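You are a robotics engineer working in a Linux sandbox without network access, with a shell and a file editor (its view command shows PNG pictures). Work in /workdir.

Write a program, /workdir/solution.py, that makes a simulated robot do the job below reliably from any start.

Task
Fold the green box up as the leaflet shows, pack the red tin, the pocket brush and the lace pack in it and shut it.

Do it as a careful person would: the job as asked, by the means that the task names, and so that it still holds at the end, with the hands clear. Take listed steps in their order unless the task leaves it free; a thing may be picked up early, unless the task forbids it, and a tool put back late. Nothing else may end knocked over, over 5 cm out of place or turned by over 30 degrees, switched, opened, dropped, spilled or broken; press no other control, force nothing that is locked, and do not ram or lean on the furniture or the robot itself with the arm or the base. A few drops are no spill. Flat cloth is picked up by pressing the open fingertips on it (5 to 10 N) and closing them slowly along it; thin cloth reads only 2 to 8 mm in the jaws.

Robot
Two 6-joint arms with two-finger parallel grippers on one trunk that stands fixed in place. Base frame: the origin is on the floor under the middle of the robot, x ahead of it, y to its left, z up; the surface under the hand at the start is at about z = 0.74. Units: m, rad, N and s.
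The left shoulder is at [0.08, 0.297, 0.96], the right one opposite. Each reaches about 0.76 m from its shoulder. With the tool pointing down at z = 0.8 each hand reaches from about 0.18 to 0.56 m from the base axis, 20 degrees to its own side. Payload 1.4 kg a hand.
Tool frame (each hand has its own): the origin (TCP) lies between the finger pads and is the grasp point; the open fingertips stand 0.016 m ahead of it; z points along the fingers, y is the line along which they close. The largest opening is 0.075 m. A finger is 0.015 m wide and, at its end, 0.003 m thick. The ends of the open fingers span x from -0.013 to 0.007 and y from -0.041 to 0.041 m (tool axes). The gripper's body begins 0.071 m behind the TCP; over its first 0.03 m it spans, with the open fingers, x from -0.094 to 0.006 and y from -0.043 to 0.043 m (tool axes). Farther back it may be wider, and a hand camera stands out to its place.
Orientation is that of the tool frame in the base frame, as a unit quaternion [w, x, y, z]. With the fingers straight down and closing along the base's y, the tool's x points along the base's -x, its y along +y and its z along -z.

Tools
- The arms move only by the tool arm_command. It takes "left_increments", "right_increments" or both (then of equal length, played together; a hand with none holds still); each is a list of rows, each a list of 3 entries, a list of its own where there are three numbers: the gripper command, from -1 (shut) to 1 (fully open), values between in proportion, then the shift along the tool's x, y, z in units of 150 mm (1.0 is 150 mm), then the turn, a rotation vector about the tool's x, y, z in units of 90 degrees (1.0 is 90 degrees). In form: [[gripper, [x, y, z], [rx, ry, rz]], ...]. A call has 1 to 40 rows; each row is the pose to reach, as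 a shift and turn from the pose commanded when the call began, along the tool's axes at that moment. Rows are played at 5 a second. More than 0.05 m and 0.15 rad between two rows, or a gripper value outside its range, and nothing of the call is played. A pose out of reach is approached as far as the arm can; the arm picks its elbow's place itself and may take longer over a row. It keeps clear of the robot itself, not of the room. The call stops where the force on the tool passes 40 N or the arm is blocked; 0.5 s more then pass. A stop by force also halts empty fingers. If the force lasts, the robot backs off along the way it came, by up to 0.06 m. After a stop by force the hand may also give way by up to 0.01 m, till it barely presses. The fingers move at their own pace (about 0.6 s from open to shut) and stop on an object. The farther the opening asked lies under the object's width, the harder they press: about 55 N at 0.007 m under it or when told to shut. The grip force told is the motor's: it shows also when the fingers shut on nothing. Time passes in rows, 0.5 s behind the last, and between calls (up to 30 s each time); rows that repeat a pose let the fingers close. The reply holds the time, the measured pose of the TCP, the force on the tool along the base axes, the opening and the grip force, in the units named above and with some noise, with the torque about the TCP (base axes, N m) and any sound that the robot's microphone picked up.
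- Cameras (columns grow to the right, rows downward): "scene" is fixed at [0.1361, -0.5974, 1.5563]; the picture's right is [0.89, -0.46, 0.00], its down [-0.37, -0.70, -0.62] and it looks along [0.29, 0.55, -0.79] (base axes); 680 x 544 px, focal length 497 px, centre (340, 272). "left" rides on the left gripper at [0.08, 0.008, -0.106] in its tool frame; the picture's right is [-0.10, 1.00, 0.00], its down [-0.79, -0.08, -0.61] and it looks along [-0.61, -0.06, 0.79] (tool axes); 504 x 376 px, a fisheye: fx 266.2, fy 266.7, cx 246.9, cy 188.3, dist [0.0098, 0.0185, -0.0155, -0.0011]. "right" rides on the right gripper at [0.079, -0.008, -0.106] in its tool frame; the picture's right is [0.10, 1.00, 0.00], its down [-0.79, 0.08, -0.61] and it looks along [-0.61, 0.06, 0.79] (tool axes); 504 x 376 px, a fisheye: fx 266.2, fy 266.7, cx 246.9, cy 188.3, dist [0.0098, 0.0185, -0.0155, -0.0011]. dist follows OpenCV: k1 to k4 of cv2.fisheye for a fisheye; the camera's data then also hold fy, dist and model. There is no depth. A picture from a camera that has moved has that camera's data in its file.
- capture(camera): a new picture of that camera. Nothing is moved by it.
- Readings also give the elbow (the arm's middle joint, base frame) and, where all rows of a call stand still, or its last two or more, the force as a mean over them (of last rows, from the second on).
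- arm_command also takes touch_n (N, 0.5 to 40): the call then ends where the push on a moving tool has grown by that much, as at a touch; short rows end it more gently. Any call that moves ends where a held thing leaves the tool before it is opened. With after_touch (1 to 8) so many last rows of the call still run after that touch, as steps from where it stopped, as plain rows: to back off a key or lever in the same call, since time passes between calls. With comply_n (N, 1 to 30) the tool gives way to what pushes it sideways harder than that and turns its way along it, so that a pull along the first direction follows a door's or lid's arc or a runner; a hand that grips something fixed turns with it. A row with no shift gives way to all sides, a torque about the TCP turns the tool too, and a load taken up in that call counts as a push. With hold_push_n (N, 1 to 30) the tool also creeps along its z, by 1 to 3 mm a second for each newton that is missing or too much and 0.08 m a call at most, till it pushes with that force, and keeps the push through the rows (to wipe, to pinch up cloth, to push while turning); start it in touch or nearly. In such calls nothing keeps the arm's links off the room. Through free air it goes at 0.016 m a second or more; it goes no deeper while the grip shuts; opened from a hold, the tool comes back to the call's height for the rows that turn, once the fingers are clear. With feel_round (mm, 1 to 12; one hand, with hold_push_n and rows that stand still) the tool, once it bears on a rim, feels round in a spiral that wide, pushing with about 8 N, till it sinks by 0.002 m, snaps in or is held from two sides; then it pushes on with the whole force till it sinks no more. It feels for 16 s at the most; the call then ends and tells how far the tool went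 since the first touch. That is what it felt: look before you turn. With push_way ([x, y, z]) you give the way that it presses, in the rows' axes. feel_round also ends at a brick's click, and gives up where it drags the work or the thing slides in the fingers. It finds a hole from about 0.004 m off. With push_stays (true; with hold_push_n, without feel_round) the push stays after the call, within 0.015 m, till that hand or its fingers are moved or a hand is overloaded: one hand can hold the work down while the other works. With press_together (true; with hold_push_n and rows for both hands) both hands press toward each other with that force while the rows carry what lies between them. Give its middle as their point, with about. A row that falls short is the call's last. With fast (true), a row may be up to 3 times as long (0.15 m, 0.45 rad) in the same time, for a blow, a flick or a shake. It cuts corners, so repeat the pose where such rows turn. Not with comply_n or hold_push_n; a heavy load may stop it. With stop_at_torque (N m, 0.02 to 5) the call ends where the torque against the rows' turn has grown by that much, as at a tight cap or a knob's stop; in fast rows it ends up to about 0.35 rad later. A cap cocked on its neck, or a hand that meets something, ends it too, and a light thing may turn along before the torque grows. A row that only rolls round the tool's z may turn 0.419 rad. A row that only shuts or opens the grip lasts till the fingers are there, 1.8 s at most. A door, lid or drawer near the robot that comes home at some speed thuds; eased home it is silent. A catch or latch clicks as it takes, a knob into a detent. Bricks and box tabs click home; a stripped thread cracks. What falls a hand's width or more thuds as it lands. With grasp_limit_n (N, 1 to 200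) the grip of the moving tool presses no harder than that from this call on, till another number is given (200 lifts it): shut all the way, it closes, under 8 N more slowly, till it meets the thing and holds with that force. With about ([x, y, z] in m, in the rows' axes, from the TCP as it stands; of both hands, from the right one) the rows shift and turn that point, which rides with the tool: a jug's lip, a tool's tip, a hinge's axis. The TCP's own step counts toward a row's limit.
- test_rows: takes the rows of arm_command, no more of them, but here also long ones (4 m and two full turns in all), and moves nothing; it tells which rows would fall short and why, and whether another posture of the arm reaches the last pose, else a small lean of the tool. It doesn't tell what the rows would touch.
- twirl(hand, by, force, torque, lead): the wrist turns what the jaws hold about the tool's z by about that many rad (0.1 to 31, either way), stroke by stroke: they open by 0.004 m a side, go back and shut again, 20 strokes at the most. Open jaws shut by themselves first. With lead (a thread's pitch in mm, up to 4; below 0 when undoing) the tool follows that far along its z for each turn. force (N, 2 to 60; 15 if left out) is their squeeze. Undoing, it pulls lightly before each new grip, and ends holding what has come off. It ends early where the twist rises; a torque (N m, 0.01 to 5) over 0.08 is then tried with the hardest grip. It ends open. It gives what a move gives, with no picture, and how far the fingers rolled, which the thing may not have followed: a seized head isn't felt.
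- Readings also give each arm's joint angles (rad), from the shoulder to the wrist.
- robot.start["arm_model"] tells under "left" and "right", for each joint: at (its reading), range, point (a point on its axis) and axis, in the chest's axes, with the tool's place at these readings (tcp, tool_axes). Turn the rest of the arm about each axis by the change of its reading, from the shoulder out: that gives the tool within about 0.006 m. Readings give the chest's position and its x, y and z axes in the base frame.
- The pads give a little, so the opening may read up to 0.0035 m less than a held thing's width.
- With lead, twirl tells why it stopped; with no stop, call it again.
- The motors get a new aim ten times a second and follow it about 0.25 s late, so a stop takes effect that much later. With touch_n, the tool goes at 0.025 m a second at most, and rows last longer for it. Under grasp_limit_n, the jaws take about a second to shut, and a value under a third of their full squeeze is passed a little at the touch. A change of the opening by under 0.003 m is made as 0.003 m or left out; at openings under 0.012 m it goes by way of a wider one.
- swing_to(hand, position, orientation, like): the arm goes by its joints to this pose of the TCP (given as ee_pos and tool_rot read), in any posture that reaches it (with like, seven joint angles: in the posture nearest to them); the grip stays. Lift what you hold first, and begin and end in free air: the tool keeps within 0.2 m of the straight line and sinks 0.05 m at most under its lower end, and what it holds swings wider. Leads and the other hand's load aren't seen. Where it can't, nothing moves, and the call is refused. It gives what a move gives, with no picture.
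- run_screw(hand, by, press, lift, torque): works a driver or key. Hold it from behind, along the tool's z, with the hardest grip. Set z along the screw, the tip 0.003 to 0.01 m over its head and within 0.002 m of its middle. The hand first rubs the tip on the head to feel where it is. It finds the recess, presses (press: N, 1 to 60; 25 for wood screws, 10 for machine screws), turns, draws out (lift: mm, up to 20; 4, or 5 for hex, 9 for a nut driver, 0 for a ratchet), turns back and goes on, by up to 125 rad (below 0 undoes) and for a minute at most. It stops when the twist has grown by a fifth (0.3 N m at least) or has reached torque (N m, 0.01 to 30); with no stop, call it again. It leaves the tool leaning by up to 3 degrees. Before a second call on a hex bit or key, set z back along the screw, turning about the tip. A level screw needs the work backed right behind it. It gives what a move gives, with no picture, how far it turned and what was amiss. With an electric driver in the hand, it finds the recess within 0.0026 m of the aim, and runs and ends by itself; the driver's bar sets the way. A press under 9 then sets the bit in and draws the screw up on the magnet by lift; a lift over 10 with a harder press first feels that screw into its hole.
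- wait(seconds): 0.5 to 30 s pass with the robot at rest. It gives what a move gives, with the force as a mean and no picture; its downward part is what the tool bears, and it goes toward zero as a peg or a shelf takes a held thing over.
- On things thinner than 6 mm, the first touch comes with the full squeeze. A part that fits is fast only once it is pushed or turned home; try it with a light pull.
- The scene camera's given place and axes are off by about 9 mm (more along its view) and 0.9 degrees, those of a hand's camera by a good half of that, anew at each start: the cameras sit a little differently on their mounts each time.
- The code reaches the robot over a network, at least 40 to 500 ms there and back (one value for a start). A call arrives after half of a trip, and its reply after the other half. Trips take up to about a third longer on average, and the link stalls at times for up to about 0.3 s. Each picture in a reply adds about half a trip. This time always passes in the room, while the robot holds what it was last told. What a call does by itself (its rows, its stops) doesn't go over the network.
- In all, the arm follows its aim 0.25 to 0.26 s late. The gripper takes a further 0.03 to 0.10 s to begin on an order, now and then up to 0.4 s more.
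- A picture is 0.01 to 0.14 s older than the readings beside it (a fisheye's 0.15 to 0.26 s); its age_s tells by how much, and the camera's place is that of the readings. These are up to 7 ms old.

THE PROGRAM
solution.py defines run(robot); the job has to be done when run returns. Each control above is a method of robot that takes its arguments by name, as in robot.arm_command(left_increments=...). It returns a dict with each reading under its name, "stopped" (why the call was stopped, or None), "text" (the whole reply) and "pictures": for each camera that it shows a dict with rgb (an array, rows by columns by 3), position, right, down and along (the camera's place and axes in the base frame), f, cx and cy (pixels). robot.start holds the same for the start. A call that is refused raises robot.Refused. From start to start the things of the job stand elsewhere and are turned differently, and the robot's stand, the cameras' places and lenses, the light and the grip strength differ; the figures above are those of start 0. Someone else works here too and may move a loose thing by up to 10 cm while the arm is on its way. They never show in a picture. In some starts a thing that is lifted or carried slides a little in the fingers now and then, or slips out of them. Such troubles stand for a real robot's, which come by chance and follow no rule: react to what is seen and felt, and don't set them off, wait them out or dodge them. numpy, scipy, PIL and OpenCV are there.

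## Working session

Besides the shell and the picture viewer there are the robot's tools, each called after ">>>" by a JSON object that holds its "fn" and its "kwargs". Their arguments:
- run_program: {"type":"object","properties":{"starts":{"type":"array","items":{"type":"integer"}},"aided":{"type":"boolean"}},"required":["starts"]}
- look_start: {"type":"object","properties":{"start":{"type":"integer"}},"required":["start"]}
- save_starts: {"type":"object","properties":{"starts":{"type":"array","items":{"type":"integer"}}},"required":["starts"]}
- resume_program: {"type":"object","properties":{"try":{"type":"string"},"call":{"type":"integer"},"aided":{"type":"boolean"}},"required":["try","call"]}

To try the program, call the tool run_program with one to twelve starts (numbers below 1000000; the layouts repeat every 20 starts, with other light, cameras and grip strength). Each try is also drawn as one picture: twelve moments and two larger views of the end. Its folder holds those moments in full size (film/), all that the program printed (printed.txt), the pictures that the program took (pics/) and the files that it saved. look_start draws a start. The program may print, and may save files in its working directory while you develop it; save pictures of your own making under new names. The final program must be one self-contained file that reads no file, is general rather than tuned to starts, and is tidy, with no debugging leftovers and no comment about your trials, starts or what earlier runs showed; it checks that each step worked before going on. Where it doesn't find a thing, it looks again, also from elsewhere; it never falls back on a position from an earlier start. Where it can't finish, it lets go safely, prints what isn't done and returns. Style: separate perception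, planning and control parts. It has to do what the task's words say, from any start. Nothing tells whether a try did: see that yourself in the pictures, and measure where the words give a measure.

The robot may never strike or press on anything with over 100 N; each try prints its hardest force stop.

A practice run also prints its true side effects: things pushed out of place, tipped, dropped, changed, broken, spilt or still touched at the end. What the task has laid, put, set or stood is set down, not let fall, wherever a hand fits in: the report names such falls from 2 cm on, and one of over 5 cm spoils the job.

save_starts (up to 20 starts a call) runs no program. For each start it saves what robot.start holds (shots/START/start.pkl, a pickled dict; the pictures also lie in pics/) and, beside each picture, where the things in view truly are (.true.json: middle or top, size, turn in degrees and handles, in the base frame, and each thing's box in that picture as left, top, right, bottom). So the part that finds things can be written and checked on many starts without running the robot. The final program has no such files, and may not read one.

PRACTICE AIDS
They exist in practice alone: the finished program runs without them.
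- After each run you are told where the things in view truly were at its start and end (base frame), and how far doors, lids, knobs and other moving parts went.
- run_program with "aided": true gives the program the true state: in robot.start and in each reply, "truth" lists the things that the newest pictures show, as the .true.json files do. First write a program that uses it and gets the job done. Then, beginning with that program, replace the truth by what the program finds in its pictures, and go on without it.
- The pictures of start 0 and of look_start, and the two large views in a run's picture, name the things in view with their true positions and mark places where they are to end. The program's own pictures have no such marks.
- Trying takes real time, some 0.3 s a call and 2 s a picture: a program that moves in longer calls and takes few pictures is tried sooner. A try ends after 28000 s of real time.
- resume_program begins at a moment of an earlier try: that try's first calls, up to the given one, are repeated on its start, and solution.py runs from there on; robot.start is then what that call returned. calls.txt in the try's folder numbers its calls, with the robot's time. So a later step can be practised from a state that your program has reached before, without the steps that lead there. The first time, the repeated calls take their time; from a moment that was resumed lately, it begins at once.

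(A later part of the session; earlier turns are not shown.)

```bash
cd /workdir && cat src/e_planning.py src/h_control.py
```

```text
# =============================================================================
# Planning: waypoints, free space and ways through it
# =============================================================================

TIP, TIP_CORNERS = (0, 0, 16), (-5.5, 6.5)
DOWN = axes_zx(-UP, (-1, 0, 0))
HAND_CAMERA, SIGHT_LINE = np.array([0.08, 0.0, -0.106]), unit([-0.37, 0.0, 0.93])
TABLE_BEGINS = 0.25


class Way:
    """A waypoint: a true tool pose, the opening, the wrench that the tool exerts and the folds that it has made there."""

    def __init__(self, pose, opening, wrench=None, folds=None):
        self.pose, self.opening, self.folds = pose, opening, folds
        self.wrench = np.zeros(6) if wrench is None else wrench

    def pushing(self, force, at=TIP):
        """The same waypoint with a force exerted at a point of the tool (mm)."""
        force = np.asarray(force, float)
        return Way(self.pose, self.opening, self.wrench + np.r_[force, cross(self.pose.R @ at * MM, force)], self.folds)

    def folding(self, folds):
        return Way(self.pose, self.opening, self.wrench, folds)

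    def moved(self, shift):
        return Way(shift @ self.pose, self.opening, (self.wrench.reshape(2, 3) @ shift.R.T).ravel(), self.folds)

    def backed(self, distance):
        """The waypoint some mm back along the fingers."""
        return Way(self.pose.shifted(-self.pose.R[:, 2] * distance * MM), self.opening, None, self.folds)

    def raised(self, height):
        return Way(self.pose.shifted(UP * height * MM), self.opening, None, self.folds)


def place(R, point, opening, at=TIP):
    """The waypoint that puts a point of the tool (mm) on a point of the room, with an opening in mm."""
    return Way(Pose(np.asarray(point) - R @ at * MM, R), opening * MM)


class Stroke:
    """Waypoints played at a speed in mm a row, and a pause after them.

    A firm stroke may use so many N to keep its path. From a carrying stroke on, the jaws stay shut until the next stroke.
    A stroke has failed unless it ends `within` so many mm of its goal; the hand then backs out by the `retreat`.
    """

    def __init__(self, ways, speed=10, hold=0.0, firm=0.0, within=np.inf, retreat=(), until_click=False, carrying=False,
                 **options):
        self.ways, self.speed, self.hold, self.firm, self.within, self.retreat = ways, speed, hold, firm, within, retreat
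        self.until_click, self.carrying, self.options = until_click, carrying, options

    def moved(self, shift):
        stroke = copy.copy(self)
        stroke.ways, stroke.retreat = ([way.moved(shift) for way in ways] for ways in (self.ways, self.retreat))
        return stroke


class Option:
    """One way to do something, whose strokes are worked out only when asked for."""

    def __init__(self, penalty, make, *arguments, pins=None, outcome=None):
        self.penalty, self.make, self.arguments, self.pins, self.outcome = penalty, make, arguments, pins, outcome

    def strokes(self):
        return self.make(*self.arguments)


class Pins:
    """Options for steadying the box with the other hand, `during` some strokes that bring it to `folds`."""

    def __init__(self, options, touched, folds=None, during=slice(None), need=9.0):
        self.options, self.touched, self.folds, self.during, self.need = options, touched, folds or {}, during, need


class Action:
    """All the options for one step, what the fingers may touch in it, and the folds that it should leave."""

    def __init__(self, name, options, touched, outcome=None, hands=HANDS):
        self.name, self.options, self.touched, self.outcome, self.hands = name, options, touched, outcome or {}, hands


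class Plan:
    """The chosen option, with the hand that does it and the other hand's pin."""

    def __init__(self, action, hand, option, pin, rating):
        self.action, self.hand, self.option, self.strokes, self.pin = action, hand, option, option.strokes, pin
        self.rating, self.worth, self.outcome = rating, rating - option.penalty, option.outcome or action.outcome


class Slab:
    """A cuboid to keep clear of."""

    def __init__(self, pose, size):
        self.pose, self.half = pose, np.array(size) / 2

    def distance(self, points):
        outside = abs((points - self.pose.p) @ self.pose.R) - self.half
        return np.linalg.norm(np.maximum(outside, 0), axis=-1) + np.minimum(outside.max(-1), 0)


ROBOT_PLATE = Slab(Pose((-0.025, 0, 0.775)), (0.35, 0.8, 0.2))
ROBOT_POST = Slab(Pose((0, 0, 1.3)), (0.08, 0.08, 0.8))


def other(hand):
    return HANDS[1 - HANDS.index(hand)]


def nearer_hand(point):
    return min(HANDS, key=lambda hand: np.linalg.norm(point - ARM_BASE[hand]))


class Planner:
    """Judges and finds moves among the box, the other things on the table and the robot itself."""

    def __init__(self, arms):
        self.arms, self.slabs = arms, {}
        self.box, self.frames = None, []

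    def set_box(self, box, *or_else):
        """Sets the box to plan for, and other states that it may be in and that are to be kept clear of too."""
        self.box, self.frames = box, [named for state in (box, *or_else) for named in state.frames().items()]

    def clearance(self, hand, way, touched=None):
        """The least gap to things in the room; the fingers may meet the table and what is `touched`."""
        centres, radii = arm_balls(hand, way.pose, way.opening)
        skip = 0 if touched is None else FINGER_COUNT
        gaps = centres[:, 2] - TABLE_Z
        gaps[:skip] = np.inf
        for name, frame in self.box.folded(way.folds).frames().items() if way.folds else self.frames:
            local = (centres - frame.p) @ frame.R
            gap = np.hypot(np.maximum(PANELS[name].beyond(local[:, :2]), 0), local[:, 2]) - CARD / 2
            if skip and (name in touched or frame.R[2, 2] > 0.995 and frame.p[2] < TABLE_Z + 2 * CARD):
                gap[:skip] = np.inf
            gaps = np.minimum(gaps, gap)
        for name, slab in self.slabs.items():
            first = skip if skip and name in touched else 0
            gaps[first:] = np.minimum(gaps[first:], slab.distance(centres[first:]))
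        return float((gaps - radii).min())

    def self_clearance(self, hand, command, opening, partner):
        """What is left of the gap that the robot keeps between a commanded hand and the rest of itself."""
        centres, radii = arm_balls(hand, command, opening)
        gaps = np.minimum(ROBOT_PLATE.distance(centres), ROBOT_POST.distance(centres)) - 0.01
        gaps[-4:] = np.inf
        gaps[:-11] = np.minimum(gaps[:-11], np.linalg.norm(centres[:-11, None] - centres[-5:], axis=-1).min(1) - 0.06)
        if partner is not None:
            others, sizes = partner
            gaps = np.minimum(gaps, (np.linalg.norm(centres[:, None] - others, axis=-1) - sizes).min(1) - 0.015)
        return float((gaps - radii).min())

    def balls(self, hand, *ways):
        """The balls of an arm as the other arm has to keep clear of them, both where it is and where it is told to be."""
        poses = [(way.pose, way) for way in ways if way.wrench.any()] + [(self.arms.command(hand, way), way) for way in ways]
        centres, radii = map(np.array, zip(*[arm_balls(hand, pose, way.opening) for pose, way in poses]))
        radii[:, WRIST_BALLS] += 0.016
        return centres.reshape(-1, 3), radii.ravel()

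    def rate(self, hand, strokes, touched=(), partner=None, floor=-np.inf, shift=None):
        """How comfortable a move is: 1 is ample, below 0 cannot be done. `partner` is the other arm's balls."""
        ways = [way for stroke in strokes for way in stroke.ways]
        ways = [stroke.ways[-1] for stroke in strokes][::-1] + ways[::max(1, len(ways) // 8)]
        rating, rolls, commands = 1.0, [], []
        for k, way in enumerate(ways):
            ways[k] = way.moved(shift) if shift else way
            if Posture(hand, ways[k].pose).margin < -0.25:
                return -1.0
            commands.append(self.arms.command(hand, ways[k], 1))
            posture = Posture(hand, commands[-1])
            rolls.append(posture.joints[5])
            rating = min(rating, (posture.margin - 0.03) / 0.25)
            if rating <= floor:
                return rating
        if np.abs(np.diff(rolls[len(strokes):])).max(initial=0) > 2.0:
            return -1.0
        for way, command in zip(ways, commands):
            for pose in (command, way.pose) if partner else (command,):
                rating = min(rating, self.self_clearance(hand, pose, way.opening, partner) / 0.012)
            rating = min(rating, self.clearance(hand, way, touched) / 0.012) if rating > floor else rating
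            if rating <= floor:
                break
        return rating

    def with_box(self, box):
        planner = copy.copy(self)
        planner.set_box(box)
        return planner

    def plan(self, action, least=0.0, pose=None, enough=np.inf):
        """The best way to do an action, or None; with `pose`, as if the box stood there."""
        planner, shift = self, None
        if pose:
            planner, shift = self.with_box(Box(pose, self.box.angles)), pose @ self.box.pose.inverse()
        best, worth = None, -np.inf
        for option in sorted(action.options, key=lambda option: option.penalty):
            for hand in action.hands:
                floor = max(worth + option.penalty, least)
                if floor >= 1 or best and best.rating >= enough:
                    return best
                rating, pin = planner.rate(hand, option.strokes, action.touched, None, floor, shift), None
                if rating > floor and option.pins:
                    steady, pin = planner.beside(hand, option, floor, shift)
                    rating = min(rating, steady) if pin else rating - option.pins.need
                if rating > floor:
                    best, worth = Plan(action, hand, option, pin, rating), rating - option.penalty
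        return best

    def beside(self, hand, option, floor, shift):
        """The best pin for the other hand that stays clear of a move, with its rating."""
        pins = option.pins
        ways = [way for stroke in option.strokes[pins.during] for way in stroke.ways]
        ways = ways[::max(1, len(ways) // 5)] + [stroke.ways[-1] for stroke in option.strokes[pins.during]]
        partner = self.balls(hand, *[way.moved(shift) if shift else way for way in ways])
        planner, best, worth = self.with_box(self.box.folded(pins.folds)), (0.0, None), -np.inf
        for pin in sorted(pins.options, key=lambda option: option.penalty):
            if max(worth + pin.penalty, floor) >= 1:
                break
            least = max(worth + pin.penalty, floor)
            rating = planner.rate(other(hand), pin.strokes[1:2], pins.touched, partner, least, shift)
            if rating > least and self.rate(other(hand), pin.strokes[:1], pins.touched, None, 0.1, shift) > 0.1:
                best, worth = (rating, pin.strokes), rating - pin.penalty
        return best

    def elbow_room(self, pose):
        """The least gap between the card and what else stands about, were the box at a pose."""
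        frames = Box(pose, self.box.angles).frames()
        points = np.vstack([frame(EDGES[name][0][::3]) for name, frame in frames.items()])
        return min(slab.distance(points).min() for slab in [ROBOT_PLATE, *self.slabs.values()])

    def places(self, station):
        """Places on the table to which the box can slide freely, those nearest to a station first."""
        def remoteness(place):
            return np.linalg.norm(place * [0.0015, 0.001, 0.003])

        here = self.box.pose
        on_lid = self.box.angles["front"] > 60 and self.box.angles["back"] < 10
        corners = np.array([[x, y, 0] for x in (-88, 88) for y in (-82, 240 if on_lid else 82)]) * MM
        wanted = min(0.008, self.elbow_room(here) - 0.003)
        changes = np.array(list(itertools.product(range(-45, 76, 15), range(-400, 401, 20), range(-40, 41, 8))), float)
        for dx, dy, yaw in sorted(changes, key=remoteness):
            pose = station.nudged(np.array([dx * MM, dy * MM, 0, 0, 0, math.radians(yaw)]))
            if (-0.38 < pose.p[1] < 0.3 and pose(corners)[:, 0].min() > TABLE_BEGINS and self.elbow_room(pose) > 0.01
                    and all(self.elbow_room(here.towards(pose, share)) > wanted for share in (0.2, 0.4, 0.6, 0.8))):
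                yield pose

    def viewpoint(self, hand, target, bearing, lean=0.0, pitch=0.0, distance=0.29):
        """A waypoint from which a hand's camera, facing a bearing, sees a point clear of the fingers; or None."""
        heading = bearing_of(target - ARM_BASE[hand])
        for farther, more in itertools.product((0, 0.06, 0.12), (0, 8, 16, 24, 36, 48)):
            R = (turn(UP, heading) @ turn((1, 0, 0), lean) @ turn((0, 1, 0), -pitch - more)
                 @ turn(UP, np.clip(wrap(bearing - heading), -100, 100)) @ DOWN)
            way = Way(Pose(target - R @ (HAND_CAMERA + (distance + farther) * SIGHT_LINE), R), MAX_GAP)
            if self.rate(hand, [Stroke([way])], floor=0.6) > 0.6 and self.clearance(hand, way) > 0.03:
                return way
        return None

    def lifted(self, hand, way, height):
        """A reachable waypoint about `height` above another."""
        inward = unit((ARM_BASE[hand] - way.pose.p) * [1, 1, 0])
        for pull in np.arange(0, 0.2, 0.02):
            pose = way.pose.shifted(UP * height + inward * pull)
            if Posture(hand, self.arms.calibration[hand].read(pose, 1)).margin > 0.05:
                return Way(pose, way.opening)
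        return way

    def sweep(self, hand, start, goal):
        """Waypoints along which the joints turn evenly."""
        arm = self.arms.calibration[hand]
        first, last = (Posture(hand, arm.read(way.pose)).joints for way in (start, goal))
        count = math.ceil(max(np.max(abs(last - first) * [1.6, 1.6, 1.3, 1, 1, 1]) / 0.115, 1))
        return [Way(arm.true(forward(hand, first + (last - first) * share)),
                    start.opening + (goal.opening - start.opening) * share)
                for share in np.arange(1, count) / count] + [goal]

    def transit(self, hand, goal, margin=0.015):
        """A free way from where a hand is to a waypoint, lifted as high as that takes."""
        start = Way(self.arms.way[hand].pose, self.arms.way[hand].opening)
        partner = self.balls(other(hand), self.arms.way[other(hand)])

        def room(way):
            return min(self.clearance(hand, way),
                       self.self_clearance(hand, self.arms.command(hand, way, 1), way.opening, partner) + 0.01)

        wanted = min(margin, room(start) - 0.002, room(goal) - 0.002)
        best = (-np.inf, None)
        for level in (None, 0.86, 0.9, 0.95, 1.0, 1.06):
            stops = [start, goal]
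            if level:
                stops[1:1] = [self.lifted(hand, way, level - way.pose.p[2]) for way in stops if way.pose.p[2] < level]
            path = [way for a, b in zip(stops, stops[1:]) for way in self.sweep(hand, a, b)]
            gap = min(map(room, path))
            if gap >= wanted:
                return path
            best = max(best, (gap, path), key=lambda found: found[0])
        return best[1]


# =============================================================================
# Control
# =============================================================================

class Arms:
    """Both arms, moved by true tool poses in the base frame."""

    def __init__(self, robot):
        self.robot, self.reply = robot, robot.start
        self.calibration = {hand: Calibration(hand) for hand in HANDS}
        self.commanded = {hand: self.read(hand) for hand in HANDS}
        self.way = {hand: Way(self.pose(hand), self.gap(hand)) for hand in HANDS}
        self.effort = {hand: np.zeros(3) for hand in HANDS}
        self.adrift, self.carrying, self.clicks = set(), dict.fromkeys(HANDS, False), 0

    def read(self, hand):
        return Pose.from_quaternion(self.reply[hand + "_ee_pos"], self.reply[hand + "_tool_rot"])

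    def pose(self, hand):
        return self.calibration[hand].true(self.read(hand))

    def gap(self, hand):
        return self.reply[hand + "_finger_gap"]

    def lag(self, hand):
        """From where a hand's fingertips are to where they should be."""
        tip = np.array(TIP) * MM
        return self.way[hand].pose(tip) - self.pose(hand)(tip)

    def holding(self, hand):
        return self.gap(hand) > 10 * MM

    def recalibrate(self, calibration):
        self.calibration = calibration
        for hand in HANDS:
            self.way[hand] = Way(calibration[hand].true(self.commanded[hand]), self.way[hand].opening)

    def command(self, hand, way, rounds=3):
        """The motor pose that holds a waypoint: the soft joints are wound up to give its wrench."""
        read = self.calibration[hand].read(way.pose, rounds)
        if not way.wrench.any():
            return read
        posture = Posture(hand, read)
        return posture.turned(read, posture.torques(way.wrench, read.p) / JOINT_STIFFNESS)

    def rows(self, hand, path):
        start = self.commanded[hand]
        return [[-1.0 if self.carrying[hand] else min(1.0, max(-1.0, 2 * way.opening / MAX_GAP - 1)),
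                 (start.R.T @ (pose.p - start.p) / 0.15).tolist(),
                 (rotation_vector(start.R.T @ pose.R) / (math.pi / 2)).tolist()] for pose, way in path]

    def interpolate(self, hand, ways, speed):
        path = [(self.commanded[hand], self.way[hand])]
        for way in ways:
            begin = path[-1][1]
            changes = np.array([way.pose.minus(begin.pose), self.command(hand, way).minus(path[-1][0])])
            count = max(1, math.ceil(np.linalg.norm(changes[:, :3], axis=1).max() / (speed * MM) - 1e-6),
                        math.ceil(np.linalg.norm(changes[:, 3:], axis=1).max() / min(0.135, speed / 100)))
            for share in np.arange(1, count + 1) / count:
                between = Way(begin.pose.towards(way.pose, share), begin.opening + (way.opening - begin.opening) * share,
                              begin.wrench + (way.wrench - begin.wrench) * share)
                path.append((self.command(hand, between), between))
        return path[1:]

    def move(self, ways, speed=42, **options):
        """Moves the hands through their waypoints together. Returns why it stopped, if it did."""
        paths = {hand: self.interpolate(hand, own, speed) for hand, own in ways.items()}
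        count = max(map(len, paths.values()))
        paths = {hand: path + path[-1:] * (count - len(path)) for hand, path in paths.items()}
        for first in range(0, count, 40):
            part = {hand: path[first:first + 40] for hand, path in paths.items()}
            self.reply = self.robot.arm_command(
                **{hand + "_increments": self.rows(hand, path) for hand, path in part.items()}, **options)
            stopped, text, idle = self.reply["stopped"], self.reply["text"], dict(self.way)
            self.clicks += "".join(re.findall(r"heard:.*", text)).count("click")
            short = re.search(r"hand out of reach.*?row (\d+).*", text)
            for hand, path in part.items():
                self.commanded[hand], self.way[hand] = path[int(short[1]) - 1 if short else -1]
            if stopped or short:
                self.adrift.update(HANDS)
            for hand in HANDS if stopped else ():
                self.commanded[hand], self.way[hand] = self.read(hand), Way(self.pose(hand), self.way[hand].opening)
            slipped = re.search(r"stopped in row (\d+).*left the tool", text)
            if slipped and not short:
                left = {hand: [way for _, way in path[first + int(slipped[1]) - 1:]] for hand, path in paths.items()}
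                return self.move({hand: [way] for hand, way in idle.items() if way.wrench.any()} | left, speed, **options)
            if stopped or short:
                return stopped or short[0]
        return None

    def follow(self, hand, ways, speed, limit, settle=0.0, **options):
        """Moves a hand from waypoint to waypoint, adding the force (up to `limit`) that keeps its tips on the path."""
        for count, way in enumerate(ways + ways[-1:] * (6 if settle else 0)):
            stopped = self.move({hand: [way.pushing(self.effort[hand])]}, speed, **options)
            if stopped:
                return stopped
            error = self.lag(hand)
            spent = np.linalg.norm(self.effort[hand]) > 0.99 * limit
            if count >= len(ways) - 1 and (np.linalg.norm(error) < settle * MM or spent):
                break
            effort = self.effort[hand] + 0.8 * Posture(hand, self.read(hand)).stiffness(way.pose(np.array(TIP) * MM)) @ error
            self.effort[hand] = effort * min(1.0, limit / np.linalg.norm(effort))
        return None

    def click_home(self, hand, ways, speed, **options):
        """Moves a hand from waypoint to waypoint until both tabs have clicked."""
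        for way in ways:
            stopped = None if self.clicks >= 2 else self.move({hand: [way, way]}, speed, **options)
            if stopped:
                return stopped
        return None

    def let_go(self, hand):
        """Eases a hand off whatever it holds or presses."""
        here, self.carrying[hand] = Way(self.pose(hand), min(self.gap(hand) + 0.02, MAX_GAP)), False
        self.move({hand: [here, here, here.backed(30), here.backed(40).raised(30)]}, 12, grasp_limit_n=200)

    def travel(self, hand, ways):
        """Moves a hand through free air, and makes sure of its commanded pose if that was in doubt."""
        stopped = self.move({hand: ways})
        pose = self.commanded[hand]
        if not stopped and (hand in self.adrift or np.linalg.norm(self.read(hand).p - pose.p) > 6 * MM):
            try:
                self.reply = self.robot.swing_to(hand=hand, position=pose.p.tolist(), orientation=pose.quaternion(),
                                                 like=list(self.reply[hand + "_joint angles"]))
                self.adrift.discard(hand)
            except self.robot.Refused:
                pass
        return stopped

    def wait(self, seconds):
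        self.reply = self.robot.wait(seconds=seconds)

    def play(self, hand, strokes):
        """Plays strokes until one is stopped. Returns why, if one was."""
        for stroke in strokes:
            self.carrying[hand] = stroke.carrying
            if stroke.firm:
                stopped = self.follow(hand, stroke.ways, stroke.speed, stroke.firm, **stroke.options)
            elif stroke.until_click:
                stopped = self.click_home(hand, stroke.ways, stroke.speed, **stroke.options)
            else:
                stopped, self.effort[hand] = self.move({hand: stroke.ways}, stroke.speed, **stroke.options), np.zeros(3)
            if stopped or np.linalg.norm(self.lag(hand)) > stroke.within * MM:
                if stroke.retreat:
                    self.move({hand: stroke.retreat}, 12)
                return stopped or "off its path"
            if stroke.hold:
                self.wait(stroke.hold)
        return None


class Cameras:
    """Takes pictures, with what is known of each camera's place and colour cast."""

    def __init__(self, arms):
        self.arms, self.tints, self.scene = arms, {}, None

    def view(self, name, picture):
        view, arms = View(picture, name, self.tints.get(name)), self.arms
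        if name in HANDS:
            view.read = arms.read(name)
        self.place(view)
        if name == "scene":
            view.block_slab(ROBOT_PLATE)
        for hand in HANDS:
            view.block(*arm_balls(hand, arms.pose(hand), arms.gap(hand)), own=hand == name)
        return view

    def learn_tints(self, views):
        """Settles each camera's colour cast as the median over some views."""
        self.tints = {name: np.median([view.tint for view in views if view.name == name], axis=0)
                      for name in {view.name for view in views}}
        for view in views:
            view.balance(self.tints[view.name])

    def place(self, view):
        if view.name in HANDS:
            arm = self.arms.calibration[view.name]
            view.pose = arm.true(view.read) @ arm.mount(view.read.inverse() @ view.given)
        if self.scene:
            view.pose, view.doubt = (view.pose, (MM, 0.004)) if view.name in HANDS else (self.scene, (MM, 0.001))

    def look(self, name):
        if name in HANDS:
            self.arms.wait(0.5)
        return self.view(name, self.arms.robot.capture(camera=name)["pictures"][name])
```

```bash
cd /workdir && cat src/f_folds.py
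```

```text
# =============================================================================
# Planning: the strokes that fold a crease
# =============================================================================

KEEP = 0.57  # the share of a held fold that the card keeps
HOOKED = 82  # the front wall stands this steeply only while the inner wall hooks over the ears
GOODS_SQUEEZE = 9.0


def polar(radius, degrees):
    return radius * np.array([math.cos(math.radians(degrees)), math.sin(math.radians(degrees))])


def spaced(first, last, step):
    return np.linspace(first, last, max(1, math.ceil(abs(last - first) / step)) + 1)


class Stance:
    """How a hand stands at a crease: spun about its fingers, and tilted along the crease.

    Points are (x, z) in mm in the crease's frame; `lean` turns the hand the way the crease folds.
    """

    def __init__(self, crease, spin, tilt):
        self.crease = crease
        self.R = turn((1, 0, 0), tilt) @ axes_zy(-UP, (1, 0, 0)) @ turn(UP, spin)
        self.outer = round(self.R[0, 1])
        slope = self.R[2, 0] if abs(tilt) < 60 else 0
        self.corner = TIP[0] if abs(slope) < 0.05 else TIP_CORNERS[int(slope < 0)]

    def way(self, point, lean, gap, finger=0, opening=None, force=(0, 0)):
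        """Puts the outer (1) or inner (-1) fingertip, or the middle between them (0), on a point."""
        at = (self.corner, self.outer * finger * gap / 2, 16)
        way = place(self.crease.R @ turn((0, -1, 0), lean) @ self.R, self.crease([point[0] * MM, 0, point[1] * MM]),
                    gap if opening is None else opening, at)
        return way.pushing(self.crease.R @ [force[0], 0, force[1]], at)


def pry(stance, length, angle, top):
    """Lifts a panel off the table: one fingertip presses it by the crease, the other grips its edge."""
    foot, gap = 5.0, length - 5.0

    def held(lean, opening, press):
        point = polar(foot + lean / 12, lean) + polar(1.5, lean + 90)
        return stance.way(point, lean - 3, gap, -1, opening, (0, -press))

    def spread(height, inner=0.0, outer=0.0):
        way = stance.way((foot - 2, height), -2.7, gap + 8, -1, force=(0, -inner))
        return way.pushing(-UP * outer, (stance.corner, stance.outer * (gap + 8) / 2, 16))

    eased = 0.55 * top + 8
    gripping = held(0, 0, 20).pushing(-UP * 3, (stance.corner, stance.outer * gap / 2, 16))
    return [Stroke([spread(30 + length * math.sin(math.radians(angle))), spread(10)], 10),
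            Stroke([spread(1.5), spread(1.5, 20, 3)], 5),
            Stroke([gripping] * 3, 10, hold=0.5, grasp_limit_n=7), Stroke([held(2, 0, 21)] * 3, 10, hold=0.5, grasp_limit_n=16),
            Stroke([held(lean, 0, 21) for lean in spaced(2, top, 10)], 6, hold=2.0 if top > 45 else 7.0),
            Stroke([held(eased, 0, 18)], 10),
            Stroke([held(eased, gap + 12, 6), held(eased, gap + 12, 0).backed(25)], 10, grasp_limit_n=200)]


def swing(stance, radius, angle, top, press, hold):
    """Turns a clamped panel about its crease, holds it there, eases it back and lets go."""
    def held(at, gap=0, force=0):
        return stance.way(polar(radius, at), at - 90, gap).pushing(-UP * force)

    rest = max(KEEP * top + 3, min(angle, 80))
    return [Stroke([held(at, 0, press) for at in spaced(angle, top, 12)], 11, hold=hold),
            Stroke([held(at) for at in spaced(top, rest, 12)] + [held(rest, gap) for gap in (12, 20, 28)], 12)]


def raise_and_swing(stance, length, angle, top):
    """Shuts the jaws on a half-raised panel while lifting with its edge, then swings it on to `top`."""
    depth = min(length * math.sin(math.radians(angle)) - 3, 24)

    def closing(at, slack=0.0, force=0.0):
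        gap = depth / math.tan(math.radians(at)) + 3 / math.sin(math.radians(at))
        tip = polar(length, at) + [1.5 + slack, -depth]
        return stance.way(tip, 0, min(gap + 2 * slack, 75), 1, force=(0, -force))

    around = closing(angle, 6)
    gaps = spaced(depth / math.tan(math.radians(angle)), 0, 3.5)
    strokes = [Stroke([around.backed(depth + 15), around], 10),
               Stroke([closing(math.degrees(math.atan2(depth, gap)), 0, 3) for gap in gaps], 6),
               *swing(stance, length - depth, 90, top, 4, 7.0)]
    return strokes + [Stroke([strokes[-1].ways[-1].backed(depth + 15)], 15)]


def fold_over(stance, length, angle, top, steepest):
    """One fingertip stands on the parent panel while the other closes on a standing panel and presses it far over."""
    foot = min(57, 66 - length * math.cos(math.radians(angle)))
    stand, flat = np.array([-foot, 2.8]), steepest + 90

    def way(at, slack=0.0, press=1.0):
        late = max(at - flat, 0) / (top - flat)
        if late:
            span = polar(polar(1, flat) @ stand, at) + polar(1.5, at - 90) - stand
            lean, gap = math.degrees(math.atan2(span[1], span[0])), np.linalg.norm(span)
        else:
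            lean = np.interp(at, (angle, 105), (4, steepest))
            gap = min((polar(length, at) - stand) @ polar(1, lean) + 1.5 + slack, 75)
        held = stance.way(stand, lean, gap, -1, gap - late * press, press * np.array([-4 * late, -20 + 10 * late]))
        return held.pushing(-UP * 18 * late * press, (stance.corner, stance.outer * gap / 2, 16))

    around, free = way(angle, 12, 0), way(angle, 75, 0)
    return [Stroke([around.backed(length + 12), around.backed(8)], 10), Stroke([around, way(angle, 12)], 5),
            Stroke([way(at) for at in np.r_[spaced(angle, flat, 10), spaced(flat, top, 9)[1:]]], 5, hold=8.0),
            Stroke([way(at, 2, 0.7) for at in spaced(top, 100, 15)[1:]] + [free, free.backed(length + 12)], 10)]


def press_over(stance, length, angle, top):
    """Presses on the edge of a standing panel and walks it over and down."""
    def on_edge(at, force, above=0.0):
        tip = polar(length, at) + [1.5, 1.5 * abs(math.cos(math.radians(at))) + above]
        return stance.way(tip, 0, 0, force=(-0.25 * force if at < 115 else 0, -force))

    rest = KEEP * top
    return [Stroke([on_edge(angle, 0, 25), on_edge(angle, 0, 5)], 10),
            Stroke([on_edge(angle, 0), on_edge(angle + 2, 5)], 4),
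            Stroke([on_edge(at, np.interp(at, (110, 150), (5, 8))) for at in spaced(angle, top, 12)[1:]], 6, hold=9.0,
                   firm=10, settle=1.2),
            Stroke([on_edge(at, 0) for at in spaced(top, rest + 15, 10)] + [on_edge(rest + 15, 0, 25)], 8)]


def ear_radius(stance):
    """How far from its crease an ear is held, so that the slanted edge of the finger stays clear of the side wall."""
    slant = stance.R @ [-1, 0, -1]
    return max(36.0, 21.5 - 22 * slant[2] / abs(slant[1]))


def roll_ear(stance, angle, top):
    """Clamps an upright ear from above and rolls it about its crease."""
    around = stance.way(polar(ear_radius(stance), angle), angle - 90, 30)
    strokes = [Stroke([around.backed(40), around], 10), *swing(stance, ear_radius(stance), angle, top, 2, 6.0)]
    return strokes + [Stroke([strokes[-1].ways[-1].backed(40)], 15)]


def carry(stance, angle, lean, shift):
    """Clamps a standing wall and slides the whole box by a rigid shift."""
    opening = 28 + 24 * abs(math.cos(math.radians(angle - lean)))
    around, held = stance.way(polar(46, angle) - polar(12, 90 + lean), lean, opening), stance.way(polar(34, 90 + lean), lean, 0)
    count = math.ceil(max(np.linalg.norm((shift @ held.pose).minus(held.pose) * [1, 1, 1, 0, 0, 0.3]) / 0.03, 1))
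    ways = [Way((held.pose.towards(shift @ held.pose, share)).shifted(UP * MM), 0.0) for share in np.arange(count + 1) / count]
    free = around.moved(shift)
    return [Stroke([around.backed(40), around], 10), Stroke([held] * 2, 4), Stroke(ways, 12), Stroke([free] * 2, 4),
            Stroke([free.backed(40)], 12)]


def on_inner(stance, up, over, down, inset, lean, slack):
    """Puts the inner fingertip on the inner wall, `inset` mm from its edge, the outer one `slack` mm off the front wall."""
    top, slope, across = polar(PANELS["front"].length, up), up + over + down, polar(1, lean)
    edge = top + polar(PANELS["rim"].length, up + over) + polar(PANELS["inner"].length, slope)
    slope = max(slope, 105 + lean)
    inset = min(inset, edge[1] - 2.5) if slope < 90 else inset
    tip = edge - polar(inset, slope) + polar(3, slope - 90) + polar(2.1, lean - 45)
    gap = (top + polar(1.5, up - 90) - tip) @ across + slack
    return stance.way(tip, lean, float(np.clip(min(gap, (tip[1] - 8) / max(-across[1], 0.01)), 0, 75)), -1)


def through(make, stance, *stages):
    """Waypoints made from rows of values, and from those between the rows."""
    columns = np.array(stages, float).T
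    return [make(stance, *(np.interp(at, range(len(stages)), column) for column in columns))
            for at in spaced(0, len(stages) - 1, 0.34)]


def raise_front(stance, pried):
    """Raises the front wall by the inner wall's edge, then anew from close by the rim, so that the rim's crease gives."""
    rising = through(on_inner, stance, (0, 0, pried, 18, -30, -75), (35, 6, pried + 8, 18, -30, -75),
                     (65, 8, pried + 12, 18, -30, -75), (88, 8, 33, 17, -30, -75))
    outward = stance.crease.R[:, 0] * MM
    again = through(on_inner, stance, (32, 0, 20, 50, -30, 10), (60, 2, 22, 50, -30, 15), (90, 5, 25, 50, -25, 20))
    before, off, anew = (Way(way.pose.shifted(outward * 12), way.opening) for way in (rising[0], rising[3], again[0]))
    return [Stroke([before.raised(35), before]), Stroke(rising, 8, hold=3.0, firm=8), Stroke(rising[-3:3:-2] + [off, anew]),
            Stroke(again, 8, firm=8),
            Stroke(through(on_inner, stance, (90, 15, 36, 50, -22, 18), (90, 50, 40, 50, -12, 14), (90, 84, 35, 48, -5, 8)), 4,
                   firm=15, settle=1.5)]


def push_front(stance, angle):
    """The outer finger stands up a front wall that has sprung back, the inner one reaching over it."""
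    def behind(up, off=0.0):
        return stance.way(polar(PANELS["front"].length, up) - polar(11, max(up, 60)) + polar(2 + off, up - 90), -30, 70, 1)

    return [Stroke([behind(angle, 12).backed(35), behind(angle, 12)]),
            Stroke([behind(up) for up in spaced(angle, 90, 10)], 6, firm=6),
            Stroke([stance.way((1.5, 48), lean, gap, 1) for lean, gap in ((-25, 52), (-12, 44), (-4, 42))], 5, firm=6)]


def click_tabs(stance):
    """Squeezes the tabs over the base to their slots, then leans the hand so that its inner finger draws them down into them."""
    def pinch(gap):
        return stance.way((0, 18), 2, gap, 1, gap if gap > 10 else 0)

    def lever(lean, squeeze, press=16):
        gap = (9.8 + 40 * math.sin(math.radians(lean))) / math.cos(math.radians(lean))
        held = stance.way(np.array([1.5, PANELS["front"].length]) + polar(40, lean - 90), lean, gap, 1, 0, (0, -press))
        held.wrench[3:] += stance.crease.R @ [0, -44 * MM * squeeze, 0]
        return held

    free = stance.way((-6, 22), 0, 75)
    return [Stroke([pinch(gap) for gap in (19, 15, 9.8, 9.8, 9.8, 9.8)], 5, grasp_limit_n=30),
            Stroke([lever(0, 0), lever(0, 20), lever(3, 30), lever(5, 30), lever(7, 30)], 5, until_click=True),
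            Stroke([lever(lean, 45) for lean in (8, 10, 12, 13)], 5, until_click=True, grasp_limit_n=45),
            Stroke([lever(5, 20, 8), stance.way((-3.4, 19), 0, 25)] + [free] * 3 + [free.backed(70)], 12, grasp_limit_n=200)]


def roll_over(stance, front, inner):
    """Raises the front wall, rolls the inner wall down behind the ears and clicks its tabs home."""
    rolling = through(on_inner, stance, (90, 86, 34, 36, -2, 3), (90, 90, 42, 18, 0, 0), (90, 90, 50, 14, 2, 0),
                      (90, 90, 62, 14, 2, 0), (90, 88, 74, 14, 2, 0))
    if front >= HOOKED:
        before = on_inner(stance, 90, 90, 42, 18, 0, 8)
        rising, rolling = [Stroke([before.raised(50), before])], rolling[4:]
    else:
        rising = raise_front(stance, min(inner, 25)) if front < 25 else push_front(stance, front)
    return [*rising, Stroke(rolling, 5, firm=10, within=18), *click_tabs(stance)]


def lid_point(back, lid, along, off):
    """A point so many mm along the lid and off its outside, in the frame of the back wall's crease."""
    return polar(PANELS["back"].length, back) + polar(along, back + lid) + polar(off, back + lid - 90)


def flap_point(back, lid, flap, along, off):
    slope = back + lid + flap
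    return lid_point(back, lid, PANELS["lid"].length, 0) + polar(along, slope) + polar(off, slope - 90)


def lift_lid(box, along, spin, tilt, top):
    """Starts the back wall's crease: the clamped flap lifts the lid off the table, pulling it straight."""
    back, lid, flap = (box.angles[name] for name in ("back", "lid", "flap"))

    def held(at, gap=0, pull=0):
        folds = {"back": at, "lid": lid + pull * 3}
        stance = Stance(box.folded(folds).crease("flap", along), spin, tilt)
        return stance.way(polar(26, flap), flap - 90, gap, force=(pull, 0)).folding(folds)

    rest = KEEP * top - 9
    return [Stroke([held(back, 28).backed(40), held(back, 28)], 10), Stroke([held(back)] * 2),
            Stroke([held(at, 0, min(at - back, 16) / 8) for at in spaced(back, top, 8)], 12, hold=5.0),
            Stroke([held(at) for at in spaced(top, rest, 8)] + [held(rest, 32)] * 2 + [held(rest, 32).backed(45)], 14)]


def on_lid(stance, folds, lean, gap, off=0.0, force=0.0):
    """Puts the rear fingertip on the outside of the lid, or its flank under the lid's edge while that is low."""
    edge, slope = lid_point(folds["back"], folds["lid"], PANELS["lid"].length, 0), folds["back"] + folds["lid"]
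    slope = max(slope, 106 + lean)
    blunt = 3 * max(1 - gap / 6, 0) * max(math.sin(math.radians(lean - slope + 270)), 0)
    tip = edge - polar(min(48, edge[1] - 18), slope) + polar(3 + blunt + off, slope - 90) + polar(2.1, lean - 135)
    return stance.way(tip, lean, gap, 1, force=polar(force, slope + 105)).folding(folds)


def raise_back(stance, back, lid, top):
    """Stands the back wall up by pushing on the lid, holds it there and lets it spring back."""
    def way(wall, bend=0.0, off=0.0, force=0.0):
        return on_lid(stance, {"back": wall, "lid": lid + bend}, -50, 0, off, force)

    rest = KEEP * top - 7
    return [Stroke([way(back, 0, 14).backed(50), way(back, 0, 14)], 10),
            Stroke([way(wall, min(wall - back, 12), 0, 2) for wall in spaced(back, top, 9)], 9, hold=7.0, firm=5),
            Stroke([way(wall) for wall in spaced(top, rest, 10)] + [way(rest, 0, 18), way(rest, 0, 18).backed(60)], 14)]


def shut(stance, back, lid, flap):
    """Pushes the lid over with the rear fingertip; the front one folds the flap in behind the rim."""
    def way(wall, cover, lean, gap, off=0.0, force=0.0, tuck=flap):
        return on_lid(stance, {"back": wall, "lid": cover, "flap": tuck}, lean, gap, off, force)

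    def tucking(cover, tuck, force):
        reach = lid_point(90, cover, 105, 3) - flap_point(90, cover, tuck, 33, 3)
        lean, gap = math.degrees(math.atan2(reach[1], reach[0])), np.linalg.norm(reach) - 3
        push = polar(force, cover + 255)
        return way(90, cover, lean, gap, 0, 1, tuck).pushing(stance.crease.R @ [push[0], 0, push[1]],
                                                             (stance.corner, -stance.outer * gap / 2, 16))

    bent = min(lid + (90 - back) / 3, 50)
    before, flush = way(back, lid, -50, 0, 15), way(90, 90, 0, 51, tuck=90)
    rising = [way(wall, np.interp(wall, (back, 90), (lid, bent)), -50, 0, 0, 1.5) for wall in spaced(back, 90, 8)]
    over = [way(90, cover, -48, 0, 0, 2) for cover in spaced(bent, 55, 8)[1:]]
    reaching = [way(90, 55, -42, 72, 0, 2), way(90, 58, -22, 72, 0, 2), tucking(60, flap, 0)]
    retreat = [*reaching[::-1], way(90, 50, -50, 0, 4), *rising[::-1], before]
    return [Stroke([before.backed(50), before], 10), Stroke(rising + over, 8, firm=5), Stroke(reaching, 6, firm=5),
            Stroke([tucking(61, tuck, 5) for tuck in spaced(flap, 114, 11)[1:]], 5, firm=7, retreat=retreat, settle=1.5),
            Stroke([tucking(cover, 114, 5) for cover in spaced(61, 76, 4)[1:]], 5, firm=7, within=7,
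                   retreat=[tucking(61, 114, 5)] + retreat),
            Stroke([way(90, 79, 14, 54, 0, 2, 95), way(90, 84, 0, 54, 0, 3, 92)], 5),
            Stroke([flush.pushing(-UP * force) for force in (4, 12)], 5, hold=1.5),
            Stroke([flush, flush.raised(60), flush.raised(140)], 10)]


def pin(R, point, force, drag, hold):
    """Presses the fingertips on a point of the card, and takes them off again."""
    down = place(R, point, 0)
    approach = [down.raised(12).backed(55), down.raised(8)]
    return [Stroke(approach, 15),
            Stroke([down, down.pushing(-UP * force), down.pushing(drag - UP * force)], 6, hold, within=28),
            Stroke([down] + approach[::-1], 15)]


def grip_on(item, R):
    """The tool pose whose pads lie over the middle of an item, the fingertips just clear of what it rests on."""
    pad, half = np.array([-3, 0, 8]) * MM, item.half[1]
    lowest = min((R @ (np.array([x * MM, y, TIP_AHEAD]) - pad))[2] for x in TIP_CORNERS for y in (-half, half))
    return Pose(item.pose.p + UP * (2.5 * MM - item.half[2] - lowest) - R @ pad, R)


def pick(item, R):
    around = Way(grip_on(item, R), min(2 * item.half[1] + 26 * MM, MAX_GAP))
    held = Way(around.pose, 2 * item.half[1]).pushing(-UP * 1.2)
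    return [Stroke([around.backed(20).raised(30), around.backed(20), around, around.pushing(-UP * 1.2)], 8),
            Stroke([held] * 7, carrying=True, grasp_limit_n=GOODS_SQUEEZE),
            Stroke([held.raised(20), held.backed(20).raised(30)], carrying=True)]


def put(pose, width):
    held, free = Way(pose, width), Way(pose, width + 10 * MM)
    return [Stroke([held.backed(40).raised(45), held.backed(20).raised(10), held.raised(8)], carrying=True),
            Stroke([held, held.pushing(-UP * 2)], 4, carrying=True), Stroke([free] * 4, grasp_limit_n=200),
            Stroke([free.backed(20), free.backed(40).raised(45)], 10)]


def rake(item, way, distance, tilt, spin):
    """Draws an item some way nearer with the fingertips hooked behind it."""
    R = axes_zx(-UP - way * math.tan(math.radians(tilt)), way) @ turn(UP, spin)
    corner, hook = (TIP_CORNERS[1], 0, 16) if spin == 0 else TIP, 8 * MM
    behind = abs(way @ item.pose.R[:, :2]) @ item.half[:2] + hook * math.tan(math.radians(tilt + (spin != 0) * 12))
    first, last = (place(R, item.pose.p + way * (along - behind) + UP * (item.half[2] - hook), 0, corner)
                   for along in (-8 * MM, distance))
    return [Stroke([first.raised(25).backed(15), first.raised(14), first], 8), Stroke([last], 6),
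            Stroke([last.raised(14), last.raised(25).backed(15)], 8)]
```

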